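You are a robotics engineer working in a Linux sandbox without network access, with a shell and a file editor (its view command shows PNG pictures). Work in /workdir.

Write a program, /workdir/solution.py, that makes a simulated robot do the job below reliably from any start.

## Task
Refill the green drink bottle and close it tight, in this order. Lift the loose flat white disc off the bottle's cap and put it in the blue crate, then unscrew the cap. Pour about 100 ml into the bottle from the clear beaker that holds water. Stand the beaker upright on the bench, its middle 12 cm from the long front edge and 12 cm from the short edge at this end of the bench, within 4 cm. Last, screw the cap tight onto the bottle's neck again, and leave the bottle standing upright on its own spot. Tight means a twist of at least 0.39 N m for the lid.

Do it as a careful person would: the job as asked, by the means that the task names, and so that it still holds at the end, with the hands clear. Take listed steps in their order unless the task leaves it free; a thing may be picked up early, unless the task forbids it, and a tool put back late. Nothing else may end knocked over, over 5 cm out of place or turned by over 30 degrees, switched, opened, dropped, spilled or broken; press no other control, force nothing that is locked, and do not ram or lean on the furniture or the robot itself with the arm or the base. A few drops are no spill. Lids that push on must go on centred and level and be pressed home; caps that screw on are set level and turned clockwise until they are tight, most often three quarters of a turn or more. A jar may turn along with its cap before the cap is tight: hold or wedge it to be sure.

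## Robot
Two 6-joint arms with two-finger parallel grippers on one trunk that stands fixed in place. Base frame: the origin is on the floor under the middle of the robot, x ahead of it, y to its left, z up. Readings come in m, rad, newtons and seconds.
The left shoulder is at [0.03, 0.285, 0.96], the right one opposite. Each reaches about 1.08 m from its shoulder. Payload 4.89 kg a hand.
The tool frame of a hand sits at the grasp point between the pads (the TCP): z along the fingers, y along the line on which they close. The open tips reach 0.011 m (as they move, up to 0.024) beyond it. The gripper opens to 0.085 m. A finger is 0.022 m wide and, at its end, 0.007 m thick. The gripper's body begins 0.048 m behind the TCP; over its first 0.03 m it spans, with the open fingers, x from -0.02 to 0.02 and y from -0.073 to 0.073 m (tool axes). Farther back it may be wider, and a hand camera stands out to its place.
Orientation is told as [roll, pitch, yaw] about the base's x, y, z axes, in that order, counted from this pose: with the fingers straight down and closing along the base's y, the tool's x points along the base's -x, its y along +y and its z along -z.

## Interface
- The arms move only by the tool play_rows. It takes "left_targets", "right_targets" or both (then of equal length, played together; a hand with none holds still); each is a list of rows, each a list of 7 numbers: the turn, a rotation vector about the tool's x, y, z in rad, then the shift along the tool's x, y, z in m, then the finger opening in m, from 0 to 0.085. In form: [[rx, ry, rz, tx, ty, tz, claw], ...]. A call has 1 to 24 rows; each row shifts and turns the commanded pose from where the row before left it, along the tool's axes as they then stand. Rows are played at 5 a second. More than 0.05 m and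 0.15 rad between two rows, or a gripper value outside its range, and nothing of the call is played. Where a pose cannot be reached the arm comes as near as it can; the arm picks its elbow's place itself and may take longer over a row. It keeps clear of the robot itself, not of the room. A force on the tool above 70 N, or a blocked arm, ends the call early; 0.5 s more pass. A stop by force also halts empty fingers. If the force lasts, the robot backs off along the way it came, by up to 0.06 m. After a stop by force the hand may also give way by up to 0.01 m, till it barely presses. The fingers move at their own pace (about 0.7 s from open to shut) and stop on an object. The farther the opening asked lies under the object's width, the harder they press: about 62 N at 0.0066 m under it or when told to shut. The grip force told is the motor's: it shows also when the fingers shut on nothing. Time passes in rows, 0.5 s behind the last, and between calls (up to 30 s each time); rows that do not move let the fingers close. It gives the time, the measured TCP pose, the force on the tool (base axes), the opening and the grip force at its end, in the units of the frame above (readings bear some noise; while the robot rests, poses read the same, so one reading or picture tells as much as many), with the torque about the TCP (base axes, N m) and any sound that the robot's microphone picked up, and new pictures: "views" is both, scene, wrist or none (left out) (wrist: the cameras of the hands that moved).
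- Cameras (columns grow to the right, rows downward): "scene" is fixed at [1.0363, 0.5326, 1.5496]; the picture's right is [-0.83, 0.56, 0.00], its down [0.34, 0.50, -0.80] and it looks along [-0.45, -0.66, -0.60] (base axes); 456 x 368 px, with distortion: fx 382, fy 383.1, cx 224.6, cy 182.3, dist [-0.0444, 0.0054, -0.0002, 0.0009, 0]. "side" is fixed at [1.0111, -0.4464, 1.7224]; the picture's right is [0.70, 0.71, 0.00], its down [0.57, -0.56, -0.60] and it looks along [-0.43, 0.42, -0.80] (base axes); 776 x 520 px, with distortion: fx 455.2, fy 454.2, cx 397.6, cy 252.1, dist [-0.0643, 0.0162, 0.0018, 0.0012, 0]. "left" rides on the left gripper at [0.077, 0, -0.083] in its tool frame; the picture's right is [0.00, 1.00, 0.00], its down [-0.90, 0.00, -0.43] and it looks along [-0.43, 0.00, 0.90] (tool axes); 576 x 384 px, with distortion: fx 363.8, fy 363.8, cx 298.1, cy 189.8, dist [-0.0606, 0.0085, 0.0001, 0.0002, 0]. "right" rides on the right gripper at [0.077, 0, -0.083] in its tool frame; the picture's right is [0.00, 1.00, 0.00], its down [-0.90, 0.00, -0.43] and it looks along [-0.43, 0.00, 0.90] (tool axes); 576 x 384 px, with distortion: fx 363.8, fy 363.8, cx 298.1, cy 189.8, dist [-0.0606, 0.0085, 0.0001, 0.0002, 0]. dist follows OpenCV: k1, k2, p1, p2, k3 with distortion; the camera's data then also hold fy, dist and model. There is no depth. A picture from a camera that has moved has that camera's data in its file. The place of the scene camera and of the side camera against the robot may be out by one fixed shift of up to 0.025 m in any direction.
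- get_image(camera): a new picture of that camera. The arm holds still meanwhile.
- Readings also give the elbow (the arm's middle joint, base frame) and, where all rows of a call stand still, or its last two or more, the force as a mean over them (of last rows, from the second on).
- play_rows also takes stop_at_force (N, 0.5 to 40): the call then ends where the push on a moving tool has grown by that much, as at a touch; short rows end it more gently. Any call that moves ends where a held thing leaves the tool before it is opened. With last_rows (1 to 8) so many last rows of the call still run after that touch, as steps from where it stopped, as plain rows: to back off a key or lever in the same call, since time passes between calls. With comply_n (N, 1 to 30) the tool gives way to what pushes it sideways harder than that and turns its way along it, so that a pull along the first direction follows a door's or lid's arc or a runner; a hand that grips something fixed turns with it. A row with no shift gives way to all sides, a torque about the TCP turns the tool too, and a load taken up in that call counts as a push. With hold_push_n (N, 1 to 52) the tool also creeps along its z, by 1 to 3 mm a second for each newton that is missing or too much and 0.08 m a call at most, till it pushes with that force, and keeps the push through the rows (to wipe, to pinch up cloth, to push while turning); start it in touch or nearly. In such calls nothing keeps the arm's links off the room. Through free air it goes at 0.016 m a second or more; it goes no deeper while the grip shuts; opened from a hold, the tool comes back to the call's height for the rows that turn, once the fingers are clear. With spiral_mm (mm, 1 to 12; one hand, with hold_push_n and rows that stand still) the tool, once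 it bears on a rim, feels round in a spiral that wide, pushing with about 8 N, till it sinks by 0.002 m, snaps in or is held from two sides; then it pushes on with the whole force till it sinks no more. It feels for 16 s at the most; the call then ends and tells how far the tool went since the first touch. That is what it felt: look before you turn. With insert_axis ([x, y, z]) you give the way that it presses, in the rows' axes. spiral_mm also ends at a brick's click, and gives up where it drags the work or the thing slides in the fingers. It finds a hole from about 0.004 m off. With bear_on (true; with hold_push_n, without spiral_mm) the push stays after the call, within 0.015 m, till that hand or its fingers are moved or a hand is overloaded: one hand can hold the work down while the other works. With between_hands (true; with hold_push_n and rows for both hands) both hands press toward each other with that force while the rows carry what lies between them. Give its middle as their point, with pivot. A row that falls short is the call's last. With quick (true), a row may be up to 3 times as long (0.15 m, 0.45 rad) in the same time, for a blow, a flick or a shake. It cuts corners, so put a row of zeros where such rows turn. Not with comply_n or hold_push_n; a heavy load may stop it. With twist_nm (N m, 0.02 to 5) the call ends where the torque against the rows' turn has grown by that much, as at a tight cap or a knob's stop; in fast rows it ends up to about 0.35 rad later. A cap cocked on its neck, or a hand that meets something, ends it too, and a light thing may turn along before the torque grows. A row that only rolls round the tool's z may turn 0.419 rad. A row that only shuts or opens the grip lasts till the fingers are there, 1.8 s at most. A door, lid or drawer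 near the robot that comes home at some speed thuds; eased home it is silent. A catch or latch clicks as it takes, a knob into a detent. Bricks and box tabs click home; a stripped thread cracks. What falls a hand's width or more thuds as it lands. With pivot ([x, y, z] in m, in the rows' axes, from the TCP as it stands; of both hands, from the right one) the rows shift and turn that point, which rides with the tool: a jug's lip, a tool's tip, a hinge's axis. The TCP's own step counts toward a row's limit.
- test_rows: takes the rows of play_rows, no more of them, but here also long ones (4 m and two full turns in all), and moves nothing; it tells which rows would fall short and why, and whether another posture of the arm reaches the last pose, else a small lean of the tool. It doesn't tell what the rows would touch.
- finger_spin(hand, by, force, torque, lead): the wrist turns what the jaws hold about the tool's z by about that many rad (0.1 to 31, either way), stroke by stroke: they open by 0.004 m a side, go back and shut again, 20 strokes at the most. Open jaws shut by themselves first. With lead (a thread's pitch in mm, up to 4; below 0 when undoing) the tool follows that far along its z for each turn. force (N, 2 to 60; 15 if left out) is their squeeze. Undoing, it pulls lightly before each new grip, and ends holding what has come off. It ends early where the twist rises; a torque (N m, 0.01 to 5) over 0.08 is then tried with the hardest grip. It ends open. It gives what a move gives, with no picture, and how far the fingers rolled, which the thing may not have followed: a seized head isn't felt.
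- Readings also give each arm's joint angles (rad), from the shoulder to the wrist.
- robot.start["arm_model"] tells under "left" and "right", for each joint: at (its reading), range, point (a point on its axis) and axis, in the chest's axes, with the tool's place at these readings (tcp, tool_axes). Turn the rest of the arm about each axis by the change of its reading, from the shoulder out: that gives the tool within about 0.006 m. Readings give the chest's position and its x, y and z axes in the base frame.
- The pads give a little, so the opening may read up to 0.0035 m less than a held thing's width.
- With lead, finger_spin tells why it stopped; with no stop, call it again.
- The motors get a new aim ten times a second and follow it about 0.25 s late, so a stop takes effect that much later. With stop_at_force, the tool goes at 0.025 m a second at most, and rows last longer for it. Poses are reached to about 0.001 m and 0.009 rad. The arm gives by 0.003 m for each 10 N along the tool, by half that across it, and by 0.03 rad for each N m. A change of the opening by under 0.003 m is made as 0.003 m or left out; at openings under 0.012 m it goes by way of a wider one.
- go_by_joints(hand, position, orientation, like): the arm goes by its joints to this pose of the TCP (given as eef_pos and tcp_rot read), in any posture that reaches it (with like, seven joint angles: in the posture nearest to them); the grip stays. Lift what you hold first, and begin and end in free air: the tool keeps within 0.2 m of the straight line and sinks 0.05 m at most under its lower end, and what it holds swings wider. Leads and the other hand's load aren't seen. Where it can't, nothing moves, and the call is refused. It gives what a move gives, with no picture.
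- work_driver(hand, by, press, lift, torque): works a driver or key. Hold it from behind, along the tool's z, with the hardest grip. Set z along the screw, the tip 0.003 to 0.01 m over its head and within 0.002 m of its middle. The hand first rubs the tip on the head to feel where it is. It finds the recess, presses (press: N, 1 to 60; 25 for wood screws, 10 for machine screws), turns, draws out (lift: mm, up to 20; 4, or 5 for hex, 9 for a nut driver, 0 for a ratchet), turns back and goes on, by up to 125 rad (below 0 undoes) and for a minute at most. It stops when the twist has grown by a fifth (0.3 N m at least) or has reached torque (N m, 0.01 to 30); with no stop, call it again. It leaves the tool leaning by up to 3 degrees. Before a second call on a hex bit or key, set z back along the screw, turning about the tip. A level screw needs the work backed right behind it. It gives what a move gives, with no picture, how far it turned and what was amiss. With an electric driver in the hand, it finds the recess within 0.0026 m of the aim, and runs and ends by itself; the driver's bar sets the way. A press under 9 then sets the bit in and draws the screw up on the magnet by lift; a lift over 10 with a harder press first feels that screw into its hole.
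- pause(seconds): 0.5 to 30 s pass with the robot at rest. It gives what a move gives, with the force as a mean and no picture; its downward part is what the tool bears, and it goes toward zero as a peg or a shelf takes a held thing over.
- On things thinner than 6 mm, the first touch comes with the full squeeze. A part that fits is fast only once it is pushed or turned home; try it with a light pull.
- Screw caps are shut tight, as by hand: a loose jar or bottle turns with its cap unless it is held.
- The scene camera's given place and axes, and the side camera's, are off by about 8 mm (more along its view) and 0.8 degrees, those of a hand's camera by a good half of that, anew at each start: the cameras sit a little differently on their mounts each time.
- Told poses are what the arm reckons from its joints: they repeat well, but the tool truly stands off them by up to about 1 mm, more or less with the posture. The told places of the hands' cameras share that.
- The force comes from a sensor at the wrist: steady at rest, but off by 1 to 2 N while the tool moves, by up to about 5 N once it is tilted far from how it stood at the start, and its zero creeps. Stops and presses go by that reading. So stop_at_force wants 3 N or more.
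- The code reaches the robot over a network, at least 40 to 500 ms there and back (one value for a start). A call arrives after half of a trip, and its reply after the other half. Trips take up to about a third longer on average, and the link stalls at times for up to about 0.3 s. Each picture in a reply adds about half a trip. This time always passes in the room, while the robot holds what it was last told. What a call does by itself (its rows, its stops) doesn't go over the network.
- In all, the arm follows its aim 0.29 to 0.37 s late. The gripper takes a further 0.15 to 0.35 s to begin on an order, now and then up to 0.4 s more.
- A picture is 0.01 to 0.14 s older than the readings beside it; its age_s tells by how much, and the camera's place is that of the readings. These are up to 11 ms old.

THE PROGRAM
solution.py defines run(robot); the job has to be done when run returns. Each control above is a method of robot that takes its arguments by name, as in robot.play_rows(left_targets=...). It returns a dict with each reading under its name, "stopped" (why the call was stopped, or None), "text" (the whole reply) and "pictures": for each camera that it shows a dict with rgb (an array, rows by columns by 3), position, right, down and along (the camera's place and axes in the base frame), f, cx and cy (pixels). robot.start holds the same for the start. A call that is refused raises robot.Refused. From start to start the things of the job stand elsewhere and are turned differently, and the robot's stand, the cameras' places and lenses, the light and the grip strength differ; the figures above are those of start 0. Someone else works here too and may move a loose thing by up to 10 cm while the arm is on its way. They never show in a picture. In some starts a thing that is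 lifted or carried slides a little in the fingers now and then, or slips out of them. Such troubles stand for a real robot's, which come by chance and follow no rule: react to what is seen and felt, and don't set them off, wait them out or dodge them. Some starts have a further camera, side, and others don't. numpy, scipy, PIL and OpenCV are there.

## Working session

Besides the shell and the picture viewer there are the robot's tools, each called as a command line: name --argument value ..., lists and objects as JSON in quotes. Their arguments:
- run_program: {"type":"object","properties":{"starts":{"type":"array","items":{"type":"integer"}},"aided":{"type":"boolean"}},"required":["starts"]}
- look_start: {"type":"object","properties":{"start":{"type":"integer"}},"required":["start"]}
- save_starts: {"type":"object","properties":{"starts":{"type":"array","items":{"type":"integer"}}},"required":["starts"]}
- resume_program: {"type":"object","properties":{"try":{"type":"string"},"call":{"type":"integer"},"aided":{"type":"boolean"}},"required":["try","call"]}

Start 0 reads:
clock: 0.0
left_eef_pos: [0.4306, 0.199, 1.247]
left_tcp_rot: [0.002, 0.0, -0.002]
left_ft_force: [0.0, 0.0, 0.0]
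left_moment: [0.0, 0.0, 0.0]
left_finger_gap: 0.0853
left_grasp_force: 0.0
left_joint angles: [0.223, -0.155, 0.0, 1.443, 1.288, 1.573, 0.222]
left_elbow: [-0.0058, 0.4282, 1.3801]
right_eef_pos: [0.4144, -0.2305, 1.2609]
right_tcp_rot: [0.0, 0.0, 0.0]
right_ft_force: [0.0, 0.0, 0.0]
right_moment: [0.0, 0.0, 0.0]
right_finger_gap: 0.0853
right_grasp_force: 0.1
right_joint angles: [0.15, -0.216, 0.0, 1.456, 1.237, 1.571, 0.152]
right_elbow: [-0.0321, -0.4269, 1.3749]
chest position: [-0.0001, -0.0001, 0.9601]
chest axes: [[1.0, -0.0002, 0.0], [0.0002, 1.0, 0.0], [0.0, 0.0, 1.0]]
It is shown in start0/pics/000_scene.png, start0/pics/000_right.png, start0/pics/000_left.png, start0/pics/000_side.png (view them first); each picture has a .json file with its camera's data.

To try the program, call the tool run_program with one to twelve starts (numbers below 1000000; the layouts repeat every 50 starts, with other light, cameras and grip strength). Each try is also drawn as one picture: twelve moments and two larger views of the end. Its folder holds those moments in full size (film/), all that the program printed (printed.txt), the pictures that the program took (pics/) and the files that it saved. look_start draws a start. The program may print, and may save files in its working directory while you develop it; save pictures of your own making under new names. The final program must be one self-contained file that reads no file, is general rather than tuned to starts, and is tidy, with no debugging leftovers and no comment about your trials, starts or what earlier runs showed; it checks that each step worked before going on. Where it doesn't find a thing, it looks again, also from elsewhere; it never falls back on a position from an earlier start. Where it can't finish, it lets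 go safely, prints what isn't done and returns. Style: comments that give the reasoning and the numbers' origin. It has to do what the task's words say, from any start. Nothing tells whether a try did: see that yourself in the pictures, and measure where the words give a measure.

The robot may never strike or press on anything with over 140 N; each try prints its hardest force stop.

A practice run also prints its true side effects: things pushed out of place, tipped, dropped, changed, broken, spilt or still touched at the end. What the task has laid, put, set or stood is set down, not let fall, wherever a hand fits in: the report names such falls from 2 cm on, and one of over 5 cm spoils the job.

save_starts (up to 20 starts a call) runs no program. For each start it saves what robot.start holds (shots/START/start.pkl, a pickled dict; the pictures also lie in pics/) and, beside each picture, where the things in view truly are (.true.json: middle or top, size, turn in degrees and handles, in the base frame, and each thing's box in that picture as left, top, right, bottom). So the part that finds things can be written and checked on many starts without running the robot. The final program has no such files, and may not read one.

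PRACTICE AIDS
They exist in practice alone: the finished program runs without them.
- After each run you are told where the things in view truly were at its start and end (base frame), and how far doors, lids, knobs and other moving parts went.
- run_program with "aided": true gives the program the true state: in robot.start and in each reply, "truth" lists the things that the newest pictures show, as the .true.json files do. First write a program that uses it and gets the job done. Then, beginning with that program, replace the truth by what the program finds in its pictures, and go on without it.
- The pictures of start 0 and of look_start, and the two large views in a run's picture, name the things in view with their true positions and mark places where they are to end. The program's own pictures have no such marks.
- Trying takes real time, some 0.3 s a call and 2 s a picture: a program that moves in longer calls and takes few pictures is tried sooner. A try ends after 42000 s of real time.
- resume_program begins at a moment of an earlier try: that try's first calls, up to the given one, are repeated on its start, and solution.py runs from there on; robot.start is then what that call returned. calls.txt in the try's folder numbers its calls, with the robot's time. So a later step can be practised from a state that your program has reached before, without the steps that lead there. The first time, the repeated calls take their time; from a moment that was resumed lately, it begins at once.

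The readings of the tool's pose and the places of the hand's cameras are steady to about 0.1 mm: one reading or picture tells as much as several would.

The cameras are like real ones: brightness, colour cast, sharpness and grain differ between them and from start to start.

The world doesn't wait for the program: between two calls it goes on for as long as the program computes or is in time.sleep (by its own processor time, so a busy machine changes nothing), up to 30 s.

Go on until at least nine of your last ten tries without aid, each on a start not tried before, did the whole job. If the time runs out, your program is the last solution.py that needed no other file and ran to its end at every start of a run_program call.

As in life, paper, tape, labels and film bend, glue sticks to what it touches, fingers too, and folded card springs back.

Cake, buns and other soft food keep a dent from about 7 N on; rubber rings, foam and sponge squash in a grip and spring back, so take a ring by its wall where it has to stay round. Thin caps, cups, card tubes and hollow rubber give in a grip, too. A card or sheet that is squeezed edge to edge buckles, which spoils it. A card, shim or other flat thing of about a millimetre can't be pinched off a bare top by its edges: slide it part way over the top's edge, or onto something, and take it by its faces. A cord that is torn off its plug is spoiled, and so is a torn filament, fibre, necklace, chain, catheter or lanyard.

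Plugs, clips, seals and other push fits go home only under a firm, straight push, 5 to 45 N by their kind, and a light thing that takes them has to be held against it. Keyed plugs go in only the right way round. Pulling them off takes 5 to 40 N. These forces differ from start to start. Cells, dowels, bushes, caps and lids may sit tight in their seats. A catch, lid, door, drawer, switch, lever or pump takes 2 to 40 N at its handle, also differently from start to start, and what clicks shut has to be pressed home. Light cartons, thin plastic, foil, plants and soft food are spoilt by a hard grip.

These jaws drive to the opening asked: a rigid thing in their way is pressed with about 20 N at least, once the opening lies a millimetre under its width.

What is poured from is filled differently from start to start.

```bash
cd /workdir; ls -laR . | head -50; for f in start0/pics/*.json; do echo $f; cat $f; echo; done; nproc; python3 -c "import cv2, numpy, scipy; print(cv2.__version__, numpy.__version__, scipy.__version__)"
```

```text
.:
total 16
drwxr-xr-x  4 agent agent 4096 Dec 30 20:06 .
drwxr-xr-x 22 root  root  4096 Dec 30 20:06 ..
drwxr-xr-x  2 agent agent 4096 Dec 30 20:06 pics
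drwxr-xr-x  3 agent agent 4096 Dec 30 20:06 start0

./pics:
total 8
drwxr-xr-x 2 agent agent 4096 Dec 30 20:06 .
drwxr-xr-x 4 agent agent 4096 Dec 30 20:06 ..

./start0:
total 12
drwxr-xr-x 3 agent agent 4096 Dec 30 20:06 .
drwxr-xr-x 4 agent agent 4096 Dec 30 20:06 ..
drwxr-xr-x 2 agent agent 4096 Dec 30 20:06 pics

./start0/pics:
total 1376
drwxr-xr-x 2 agent agent   4096 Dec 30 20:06 .
drwxr-xr-x 3 agent agent   4096 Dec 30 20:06 ..
-rw-r--r-- 1 agent agent    272 Jan  1  1970 000_left.json
-rw-r--r-- 1 agent agent 323178 Jan  1  1970 000_left.png
-rw-r--r-- 1 agent agent    275 Jan  1  1970 000_right.json
-rw-r--r-- 1 agent agent 270947 Jan  1  1970 000_right.png
-rw-r--r-- 1 agent agent    276 Jan  1  1970 000_scene.json
-rw-r--r-- 1 agent agent 237851 Jan  1  1970 000_scene.png
-rw-r--r-- 1 agent agent    275 Jan  1  1970 000_side.json
-rw-r--r-- 1 agent agent 542282 Jan  1  1970 000_side.png
start0/pics/000_left.json
{"position": [0.3539, 0.1983, 1.3306], "right": [0.002, 1.0, 0.0012], "down": [0.9035, -0.0023, 0.4286], "along": [0.4286, 0.0002, -0.9035], "f": 363.8, "cx": 298.1, "cy": 189.8, "fy": 363.8, "dist": [-0.0606, 0.0085, 0.0001, 0.0002, 0], "model": "radial", "age_s": 0.028}
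start0/pics/000_right.json
{"position": [0.3371, -0.2309, 1.3446], "right": [0.0009, 1.0, 0.0002], "down": [0.9034, -0.0009, 0.4289], "along": [0.4289, -0.0002, -0.9034], "f": 363.8, "cx": 298.1, "cy": 189.8, "fy": 363.8, "dist": [-0.0606, 0.0085, 0.0001, 0.0002, 0], "model": "radial", "age_s": 0.054}
start0/pics/000_scene.json
{"position": [1.0363, 0.5326, 1.5496], "right": [-0.8275, 0.5614, 0.0], "down": [0.3378, 0.4979, -0.7987], "along": [-0.4484, -0.661, -0.6017], "f": 382.0, "cx": 224.6, "cy": 182.3, "fy": 383.1, "dist": [-0.0444, 0.0054, -0.0002, 0.0009, 0], "model": "radial", "age_s": 0.028}
start0/pics/000_side.json
{"position": [1.0111, -0.4464, 1.7224], "right": [0.7016, 0.7126, 0.0], "down": [0.5711, -0.5622, -0.5981], "along": [-0.4262, 0.4197, -0.8014], "f": 455.2, "cx": 397.6, "cy": 252.1, "fy": 454.2, "dist": [-0.0643, 0.0162, 0.0018, 0.0012, 0], "model": "radial", "age_s": 0.03}
2
4.12.0 2.3.5 1.16.1
```

View /workdir/start0/pics/000_scene.png

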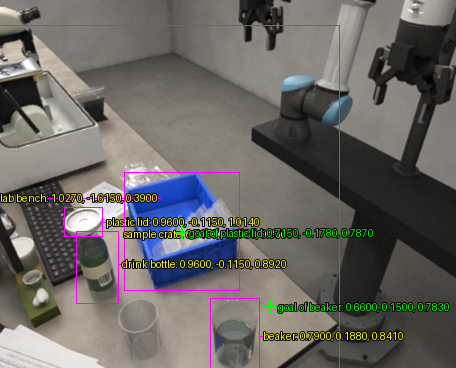

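View /workdir/start0/pics/000_side.png

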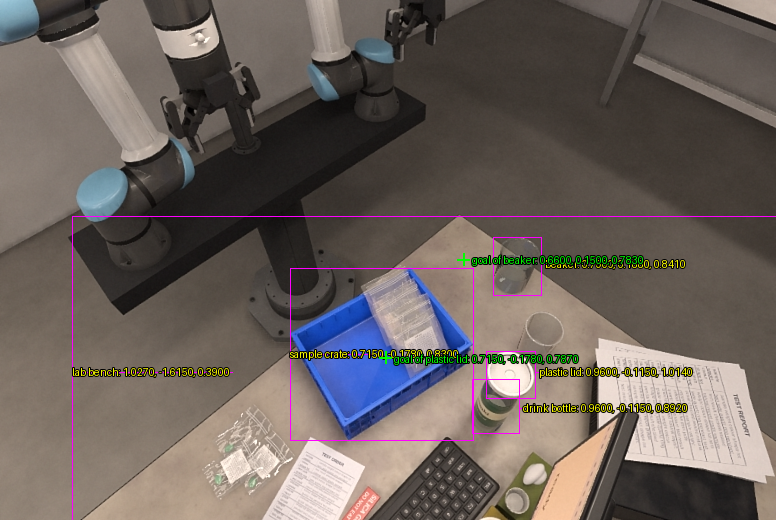

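View /workdir/start0/pics/000_left.png

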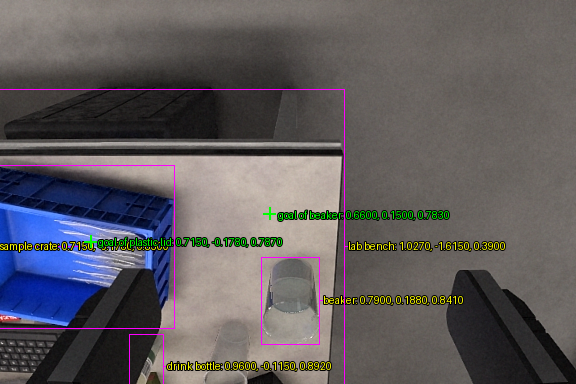

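View /workdir/start0/pics/000_right.png

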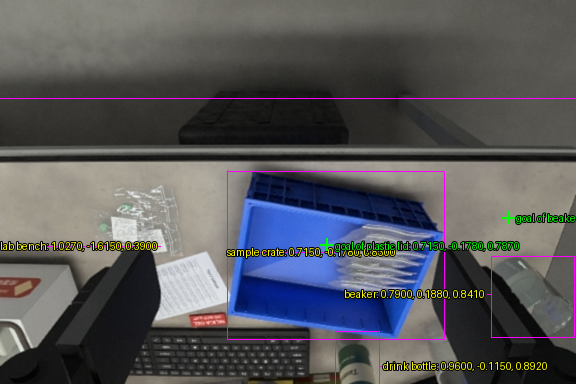

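save_starts --starts '[0,1,2,3,4,5,6,7,8,9,10,11,12,13,14,15,16,17,18,19]'

```text
shots/0: start.pkl, pics/000_scene.true.json, pics/000_right.true.json, pics/000_left.true.json, pics/000_side.true.json
shots/1: start.pkl, pics/000_scene.true.json, pics/000_right.true.json, pics/000_left.true.json, pics/000_side.true.json
shots/2: start.pkl, pics/000_scene.true.json, pics/000_right.true.json, pics/000_left.true.json, pics/000_side.true.json
shots/3: start.pkl, pics/000_scene.true.json, pics/000_right.true.json, pics/000_left.true.json, pics/000_side.true.json
shots/4: start.pkl, pics/000_scene.true.json, pics/000_right.true.json, pics/000_left.true.json, pics/000_side.true.json
shots/5: start.pkl, pics/000_scene.true.json, pics/000_right.true.json, pics/000_left.true.json, pics/000_side.true.json
shots/6: start.pkl, pics/000_scene.true.json, pics/000_right.true.json, pics/000_left.true.json, pics/000_side.true.json
shots/7: start.pkl, pics/000_scene.true.json, pics/000_right.true.json, pics/000_left.true.json, pics/000_side.true.json
shots/8: start.pkl, pics/000_scene.true.json, pics/000_right.true.json, pics/000_left.true.json, pics/000_side.true.json
shots/9: start.pkl, pics/000_scene.true.json, pics/000_right.true.json, pics/000_left.true.json, pics/000_side.true.json
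shots/10: start.pkl, pics/000_scene.true.json, pics/000_right.true.json, pics/000_left.true.json, pics/000_side.true.json
shots/11: start.pkl, pics/000_scene.true.json, pics/000_right.true.json, pics/000_left.true.json, pics/000_side.true.json
shots/12: start.pkl, pics/000_scene.true.json, pics/000_right.true.json, pics/000_left.true.json, pics/000_side.true.json
shots/13: start.pkl, pics/000_scene.true.json, pics/000_right.true.json, pics/000_left.true.json, pics/000_side.true.json
shots/14: start.pkl, pics/000_scene.true.json, pics/000_right.true.json, pics/000_left.true.json, pics/000_side.true.json
shots/15: start.pkl, pics/000_scene.true.json, pics/000_right.true.json, pics/000_left.true.json, pics/000_side.true.json
shots/16: start.pkl, pics/000_scene.true.json, pics/000_right.true.json, pics/000_left.true.json, pics/000_side.true.json
shots/17: start.pkl, pics/000_scene.true.json, pics/000_right.true.json, pics/000_left.true.json, pics/000_side.true.json
shots/18: start.pkl, pics/000_scene.true.json, pics/000_right.true.json, pics/000_left.true.json, pics/000_side.true.json
shots/19: start.pkl, pics/000_scene.true.json, pics/000_right.true.json, pics/000_left.true.json, pics/000_side.true.json
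```

```bash
cd /workdir; ls -R shots/0; cat shots/0/pics/*.true.json; python3 -c "
import pickle
d=pickle.load(open('shots/0/start.pkl','rb'))
for k,v in d.items():
    if k=='pictures':
        for c,p in v.items(): print(c,{a:(b if a!='rgb' else b.shape) for a,b in p.items()})
    else: print(k,':',v)
"
```

```text
shots/0:
pics
start.pkl

shots/0/pics:
000_left.json
000_left.png
000_left.true.json
000_right.json
000_right.png
000_right.true.json
000_scene.json
000_scene.png
000_scene.true.json
000_side.json
000_side.png
000_side.true.json
{"time_s": 0.0, "things": [{"name": "plastic lid", "centre": [0.96, -0.115, 1.014], "size": [0.074, 0.074, 0.011], "yaw": -90.0, "tilt": 0, "foot_top_z": [1.008, 1.019]}, {"name": "sample crate", "centre": [0.715, -0.178, 0.83], "size": [0.225, 0.3, 0.1], "yaw": -11.0, "tilt": 0, "foot_top_z": [0.78, 0.88], "box": [-7, 165, 174, 328]}, {"name": "drink bottle", "centre": [0.96, -0.115, 0.892], "size": [0.064, 0.064, 0.225], "yaw": -35.0, "tilt": 0, "foot_top_z": [0.78, 1.005], "box": [129, 334, 163, 396]}, {"name": "beaker", "centre": [0.79, 0.188, 0.841], "size": [0.092, 0.09, 0.122], "yaw": 167.0, "tilt": 0, "foot_top_z": [0.78, 0.902], "box": [261, 257, 319, 344]}, {"name": "lab bench", "centre": [1.027, -1.615, 0.39], "size": [3.77, 0.966, 0.78], "yaw": -90.0, "tilt": 0, "foot_top_z": [0.0, 0.78], "box": [-6, 89, 344, 398]}]}{"time_s": 0.0, "things": [{"name": "plastic lid", "centre": [0.96, -0.115, 1.014], "size": [0.074, 0.074, 0.011], "yaw": -90.0, "tilt": 0, "foot_top_z": [1.008, 1.019]}, {"name": "sample crate", "centre": [0.715, -0.178, 0.83], "size": [0.225, 0.3, 0.1], "yaw": -11.0, "tilt": 0, "foot_top_z": [0.78, 0.88], "box": [227, 171, 444, 339]}, {"name": "drink bottle", "centre": [0.96, -0.115, 0.892], "size": [0.064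, 0.064, 0.225], "yaw": -35.0, "tilt": 0, "foot_top_z": [0.78, 1.005], "box": [335, 331, 379, 398]}, {"name": "beaker", "centre": [0.79, 0.188, 0.841], "size": [0.092, 0.09, 0.122], "yaw": 167.0, "tilt": 0, "foot_top_z": [0.78, 0.902], "box": [491, 256, 574, 337]}, {"name": "lab bench", "centre": [1.027, -1.615, 0.39], "size": [3.77, 0.966, 0.78], "yaw": -90.0, "tilt": 0, "foot_top_z": [0.0, 0.78], "box": [-6, 98, 587, 391]}]}{"time_s": 0.0, "things": [{"name": "plastic lid", "centre": [0.96, -0.115, 1.014], "size": [0.074, 0.074, 0.011], "yaw": -90.0, "tilt": 0, "foot_top_z": [1.008, 1.019], "box": [64, 207, 102, 236]}, {"name": "sample crate", "centre": [0.715, -0.178, 0.83], "size": [0.225, 0.3, 0.1], "yaw": -11.0, "tilt": 0, "foot_top_z": [0.78, 0.88], "box": [124, 172, 239, 290]}, {"name": "drink bottle", "centre": [0.96, -0.115, 0.892], "size": [0.064, 0.064, 0.225], "yaw": -35.0, "tilt": 0, "foot_top_z": [0.78, 1.005], "box": [76, 231, 118, 303]}, {"name": "beaker", "centre": [0.79, 0.188, 0.841], "size": [0.092, 0.09, 0.122], "yaw": 167.0, "tilt": 0, "foot_top_z": [0.78, 0.902], "box": [210, 298, 259, 370]}, {"name": "lab bench", "centre": [1.027, -1.615, 0.39], "size": [3.77, 0.966, 0.78], "yaw": -90.0, "tilt": 0, "foot_top_z": [0.0, 0.78], "box": [-7, 25, 339, 374]}]}{"time_s": 0.0, "things": [{"name": "plastic lid", "centre": [0.96, -0.115, 1.014], "size": [0.074, 0.074, 0.011], "yaw": -90.0, "tilt": 0, "foot_top_z": [1.008, 1.019], "box": [486, 351, 535, 398]}, {"name": "sample crate", "centre": [0.715, -0.178, 0.83], "size": [0.225, 0.3, 0.1], "yaw": -11.0, "tilt": 0, "foot_top_z": [0.78, 0.88], "box": [290, 268, 473, 440]}, {"name": "drink bottle", "centre": [0.96, -0.115, 0.892], "size": [0.064, 0.064, 0.225], "yaw": -35.0, "tilt": 0, "foot_top_z": [0.78,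 1.005], "box": [472, 379, 519, 433]}, {"name": "beaker", "centre": [0.79, 0.188, 0.841], "size": [0.092, 0.09, 0.122], "yaw": 167.0, "tilt": 0, "foot_top_z": [0.78, 0.902], "box": [493, 237, 541, 295]}, {"name": "lab bench", "centre": [1.027, -1.615, 0.39], "size": [3.77, 0.966, 0.78], "yaw": -90.0, "tilt": 0, "foot_top_z": [0.0, 0.78], "box": [72, 216, 805, 524]}]}stopped : None
text : clock: 0.0
left_eef_pos: [0.4306, 0.199, 1.247]
left_tcp_rot: [0.002, 0.0, -0.002]
left_ft_force: [0.0, 0.0, 0.0]
left_moment: [0.0, 0.0, 0.0]
left_finger_gap: 0.0853
left_grasp_force: 0.0
left_joint angles: [0.223, -0.155, 0.0, 1.443, 1.288, 1.573, 0.222]
left_elbow: [-0.0058, 0.4282, 1.3801]
right_eef_pos: [0.4144, -0.2305, 1.2609]
right_tcp_rot: [0.0, 0.0, 0.0]
right_ft_force: [0.0, 0.0, 0.0]
right_moment: [0.0, 0.0, 0.0]
right_finger_gap: 0.0853
right_grasp_force: 0.1
right_joint angles: [0.15, -0.216, 0.0, 1.456, 1.237, 1.571, 0.152]
right_elbow: [-0.0321, -0.4269, 1.3749]
chest position: [-0.0001, -0.0001, 0.9601]
chest axes: [[1.0, -0.0002, 0.0], [0.0002, 1.0, 0.0], [0.0, 0.0, 1.0]]
clock : 0.0
left_eef_pos : [0.4306, 0.199, 1.247]
left_tcp_rot : [0.002, 0.0, -0.002]
left_ft_force : [0.0, 0.0, 0.0]
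left_moment : [0.0, 0.0, 0.0]
left_finger_gap : 0.0853
left_grasp_force : 0.0
left_joint angles : [0.223, -0.155, 0.0, 1.443, 1.288, 1.573, 0.222]
left_elbow : [-0.0058, 0.4282, 1.3801]
right_eef_pos : [0.4144, -0.2305, 1.2609]
right_tcp_rot : [0.0, 0.0, 0.0]
right_ft_force : [0.0, 0.0, 0.0]
right_moment : [0.0, 0.0, 0.0]
right_finger_gap : 0.0853
right_grasp_force : 0.1
right_joint angles : [0.15, -0.216, 0.0, 1.456, 1.237, 1.571, 0.152]
right_elbow : [-0.0321, -0.4269, 1.3749]
chest position : [-0.0001, -0.0001, 0.9601]
chest axes : [[1.0, -0.0002, 0.0], [0.0002, 1.0, 0.0], [0.0, 0.0, 1.0]]
scene {'position': array([1.0363, 0.5326, 1.5496]), 'right': array([-0.8275,  0.5614,  0.    ]), 'down': array([ 0.3378,  0.4979, -0.7987]), 'along': array([-0.4484, -0.661 , -0.6017]), 'f': 382.0, 'cx': 224.6, 'cy': 182.3, 'fy': 383.1, 'dist': array([-0.0444,  0.0054, -0.0002,  0.0009,  0.    ]), 'model': 'radial', 'age_s': 0.028, 'rgb': (368, 456, 3)}
right {'position': array([ 0.3371, -0.2309,  1.3446]), 'right': array([9.e-04, 1.e+00, 2.e-04]), 'down': array([ 9.034e-01, -9.000e-04,  4.289e-01]), 'along': array([ 4.289e-01, -2.000e-04, -9.034e-01]), 'f': 363.8, 'cx': 298.1, 'cy': 189.8, 'fy': 363.8, 'dist': array([-0.0606,  0.0085,  0.0001,  0.0002,  0.    ]), 'model': 'radial', 'age_s': 0.054, 'rgb': (384, 576, 3)}
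left {'position': array([0.3539, 0.1983, 1.3306]), 'right': array([0.002 , 1.    , 0.0012]), 'down': array([ 0.9035, -0.0023,  0.4286]), 'along': array([ 4.286e-01,  2.000e-04, -9.035e-01]), 'f': 363.8, 'cx': 298.1, 'cy': 189.8, 'fy': 363.8, 'dist': array([-0.0606,  0.0085,  0.0001,  0.0002,  0.    ]), 'model': 'radial', 'age_s': 0.028, 'rgb': (384, 576, 3)}
side {'position': array([ 1.0111, -0.4464,  1.7224]), 'right': array([0.7016, 0.7126, 0.    ]), 'down': array([ 0.5711, -0.5622, -0.5981]), 'along': array([-0.4262,  0.4197, -0.8014]), 'f': 455.2, 'cx': 397.6, 'cy': 252.1, 'fy': 454.2, 'dist': array([-0.0643,  0.0162,  0.0018,  0.0012,  0.    ]), 'model': 'radial', 'age_s': 0.03, 'rgb': (520, 776, 3)}
arm_model : {'left': {'at': [0.2227, -0.15568, 0.0, 1.44374, 1.28753, 1.57167, 0.22148], 'range': [[-2.96706, 2.96706], [-1.65806, 1.95477], [0.0, 0.0], [0.03491, 2.86234], [-1.15192, 4.76475], [-2.96706, 2.96706], [-3.05433, 3.05433]], 'point': [[0.06, 0.42, 0.0], [0.0295, 0.2854, 0.0], [0.0295, 0.2854, 0.0], [-0.0058, 0.4277, 0.4199], [0.3613, 0.3446, 0.5293], [0.3332, 0.2207, 0.5293], [0.4307, 0.1987, 0.4292]], 'axis': [[0.0, 0.0, -1.0], [0.2209, 0.9753, 0.0], [0.0, 0.0, 0.0], [0.2209, 0.9753, 0.0], [-0.2209, -0.9753, 0.0], [0.9753, -0.2209, -0.0005], [0.0003, -0.001, 1.0]], 'slides': [False, False, False, False, False, False, False], 'tcp': [0.4307, 0.1989, 0.2872], 'tool_axes': [[-1.0, 0.0013, 0.0003], [0.0013, 1.0, 0.001], [-0.0003, 0.001, -1.0]]}, 'right': {'at': [0.15097, -0.21712, 0.0, 1.45526, 1.23814, 1.57062, 0.15132], 'range': [[-2.96706, 2.96706], [-1.65806, 1.95477], [0.0, 0.0], [0.03491, 2.86234], [-1.15192, 4.76475], [-2.96706, 2.96706], [-3.05433, 3.05433]], 'point': [[0.06, -0.42, 0.0], [0.0393, -0.2836, 0.0], [0.0393, -0.2836, 0.0], [-0.0316, -0.4268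, 0.415], [0.3347, -0.3711, 0.543], [0.3156, -0.2456, 0.543], [0.4145, -0.2305, 0.443]], 'axis': [[0.0, 0.0, 1.0], [-0.1504, 0.9886, 0.0], [0.0, 0.0, 0.0], [-0.1504, 0.9886, 0.0], [0.1504, -0.9886, 0.0], [-0.9886, -0.1504, 0.0], [-0.0001, 0.0002, -1.0]], 'slides': [False, False, False, False, False, False, False], 'tcp': [0.4145, -0.2305, 0.301], 'tool_axes': [[-1.0, 0.0004, 0.0001], [0.0004, 1.0, 0.0002], [-0.0001, 0.0002, -1.0]]}}
```

save_starts --starts '[20,21,22,23,24,25,26,27,28,29,30,31,32,33,34,35,36,37,38,39]'

```text
shots/20: start.pkl, pics/000_scene.true.json, pics/000_right.true.json, pics/000_left.true.json, pics/000_side.true.json
shots/21: start.pkl, pics/000_scene.true.json, pics/000_right.true.json, pics/000_left.true.json, pics/000_side.true.json
shots/22: start.pkl, pics/000_scene.true.json, pics/000_right.true.json, pics/000_left.true.json, pics/000_side.true.json
shots/23: start.pkl, pics/000_scene.true.json, pics/000_right.true.json, pics/000_left.true.json, pics/000_side.true.json
shots/24: start.pkl, pics/000_scene.true.json, pics/000_right.true.json, pics/000_left.true.json, pics/000_side.true.json
shots/25: start.pkl, pics/000_scene.true.json, pics/000_right.true.json, pics/000_left.true.json, pics/000_side.true.json
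shots/26: start.pkl, pics/000_scene.true.json, pics/000_right.true.json, pics/000_left.true.json, pics/000_side.true.json
shots/27: start.pkl, pics/000_scene.true.json, pics/000_right.true.json, pics/000_left.true.json, pics/000_side.true.json
shots/28: start.pkl, pics/000_scene.true.json, pics/000_right.true.json, pics/000_left.true.json, pics/000_side.true.json
shots/29: start.pkl, pics/000_scene.true.json, pics/000_right.true.json, pics/000_left.true.json, pics/000_side.true.json
shots/30: start.pkl, pics/000_scene.true.json, pics/000_right.true.json, pics/000_left.true.json, pics/000_side.true.json
shots/31: start.pkl, pics/000_scene.true.json, pics/000_right.true.json, pics/000_left.true.json, pics/000_side.true.json
shots/32: start.pkl, pics/000_scene.true.json, pics/000_right.true.json, pics/000_left.true.json, pics/000_side.true.json
shots/33: start.pkl, pics/000_scene.true.json, pics/000_right.true.json, pics/000_left.true.json, pics/000_side.true.json
shots/34: start.pkl, pics/000_scene.true.json, pics/000_right.true.json, pics/000_left.true.json, pics/000_side.true.json
shots/35: start.pkl, pics/000_scene.true.json, pics/000_right.true.json, pics/000_left.true.json, pics/000_side.true.json
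shots/36: start.pkl, pics/000_scene.true.json, pics/000_right.true.json, pics/000_left.true.json, pics/000_side.true.json
shots/37: start.pkl, pics/000_scene.true.json, pics/000_right.true.json, pics/000_left.true.json, pics/000_side.true.json
shots/38: start.pkl, pics/000_scene.true.json, pics/000_right.true.json, pics/000_left.true.json, pics/000_side.true.json
shots/39: start.pkl, pics/000_scene.true.json, pics/000_right.true.json, pics/000_left.true.json, pics/000_side.true.json
```

save_starts --starts '[40,41,42,43,44,45,46,47,48,49,50,51,52,53,54,55,56,57,58,59]'

```text
shots/40: start.pkl, pics/000_scene.true.json, pics/000_right.true.json, pics/000_left.true.json, pics/000_side.true.json
shots/41: start.pkl, pics/000_scene.true.json, pics/000_right.true.json, pics/000_left.true.json, pics/000_side.true.json
shots/42: start.pkl, pics/000_scene.true.json, pics/000_right.true.json, pics/000_left.true.json, pics/000_side.true.json
shots/43: start.pkl, pics/000_scene.true.json, pics/000_right.true.json, pics/000_left.true.json, pics/000_side.true.json
shots/44: start.pkl, pics/000_scene.true.json, pics/000_right.true.json, pics/000_left.true.json, pics/000_side.true.json
shots/45: start.pkl, pics/000_scene.true.json, pics/000_right.true.json, pics/000_left.true.json, pics/000_side.true.json
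shots/46: start.pkl, pics/000_scene.true.json, pics/000_right.true.json, pics/000_left.true.json, pics/000_side.true.json
shots/47: start.pkl, pics/000_scene.true.json, pics/000_right.true.json, pics/000_left.true.json, pics/000_side.true.json
shots/48: start.pkl, pics/000_scene.true.json, pics/000_right.true.json, pics/000_left.true.json, pics/000_side.true.json
shots/49: start.pkl, pics/000_scene.true.json, pics/000_right.true.json, pics/000_left.true.json, pics/000_side.true.json
shots/50: start.pkl, pics/000_scene.true.json, pics/000_right.true.json, pics/000_left.true.json, pics/000_side.true.json
shots/51: start.pkl, pics/000_scene.true.json, pics/000_right.true.json, pics/000_left.true.json, pics/000_side.true.json
shots/52: start.pkl, pics/000_scene.true.json, pics/000_right.true.json, pics/000_left.true.json, pics/000_side.true.json
shots/53: start.pkl, pics/000_scene.true.json, pics/000_right.true.json, pics/000_left.true.json, pics/000_side.true.json
shots/54: start.pkl, pics/000_scene.true.json, pics/000_right.true.json, pics/000_left.true.json, pics/000_side.true.json
shots/55: start.pkl, pics/000_scene.true.json, pics/000_right.true.json, pics/000_left.true.json, pics/000_side.true.json
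shots/56: start.pkl, pics/000_scene.true.json, pics/000_right.true.json, pics/000_left.true.json, pics/000_side.true.json
shots/57: start.pkl, pics/000_scene.true.json, pics/000_right.true.json, pics/000_left.true.json, pics/000_side.true.json
shots/58: start.pkl, pics/000_scene.true.json, pics/000_right.true.json, pics/000_left.true.json, pics/000_side.true.json
shots/59: start.pkl, pics/000_scene.true.json, pics/000_right.true.json, pics/000_left.true.json, pics/000_side.true.json
```

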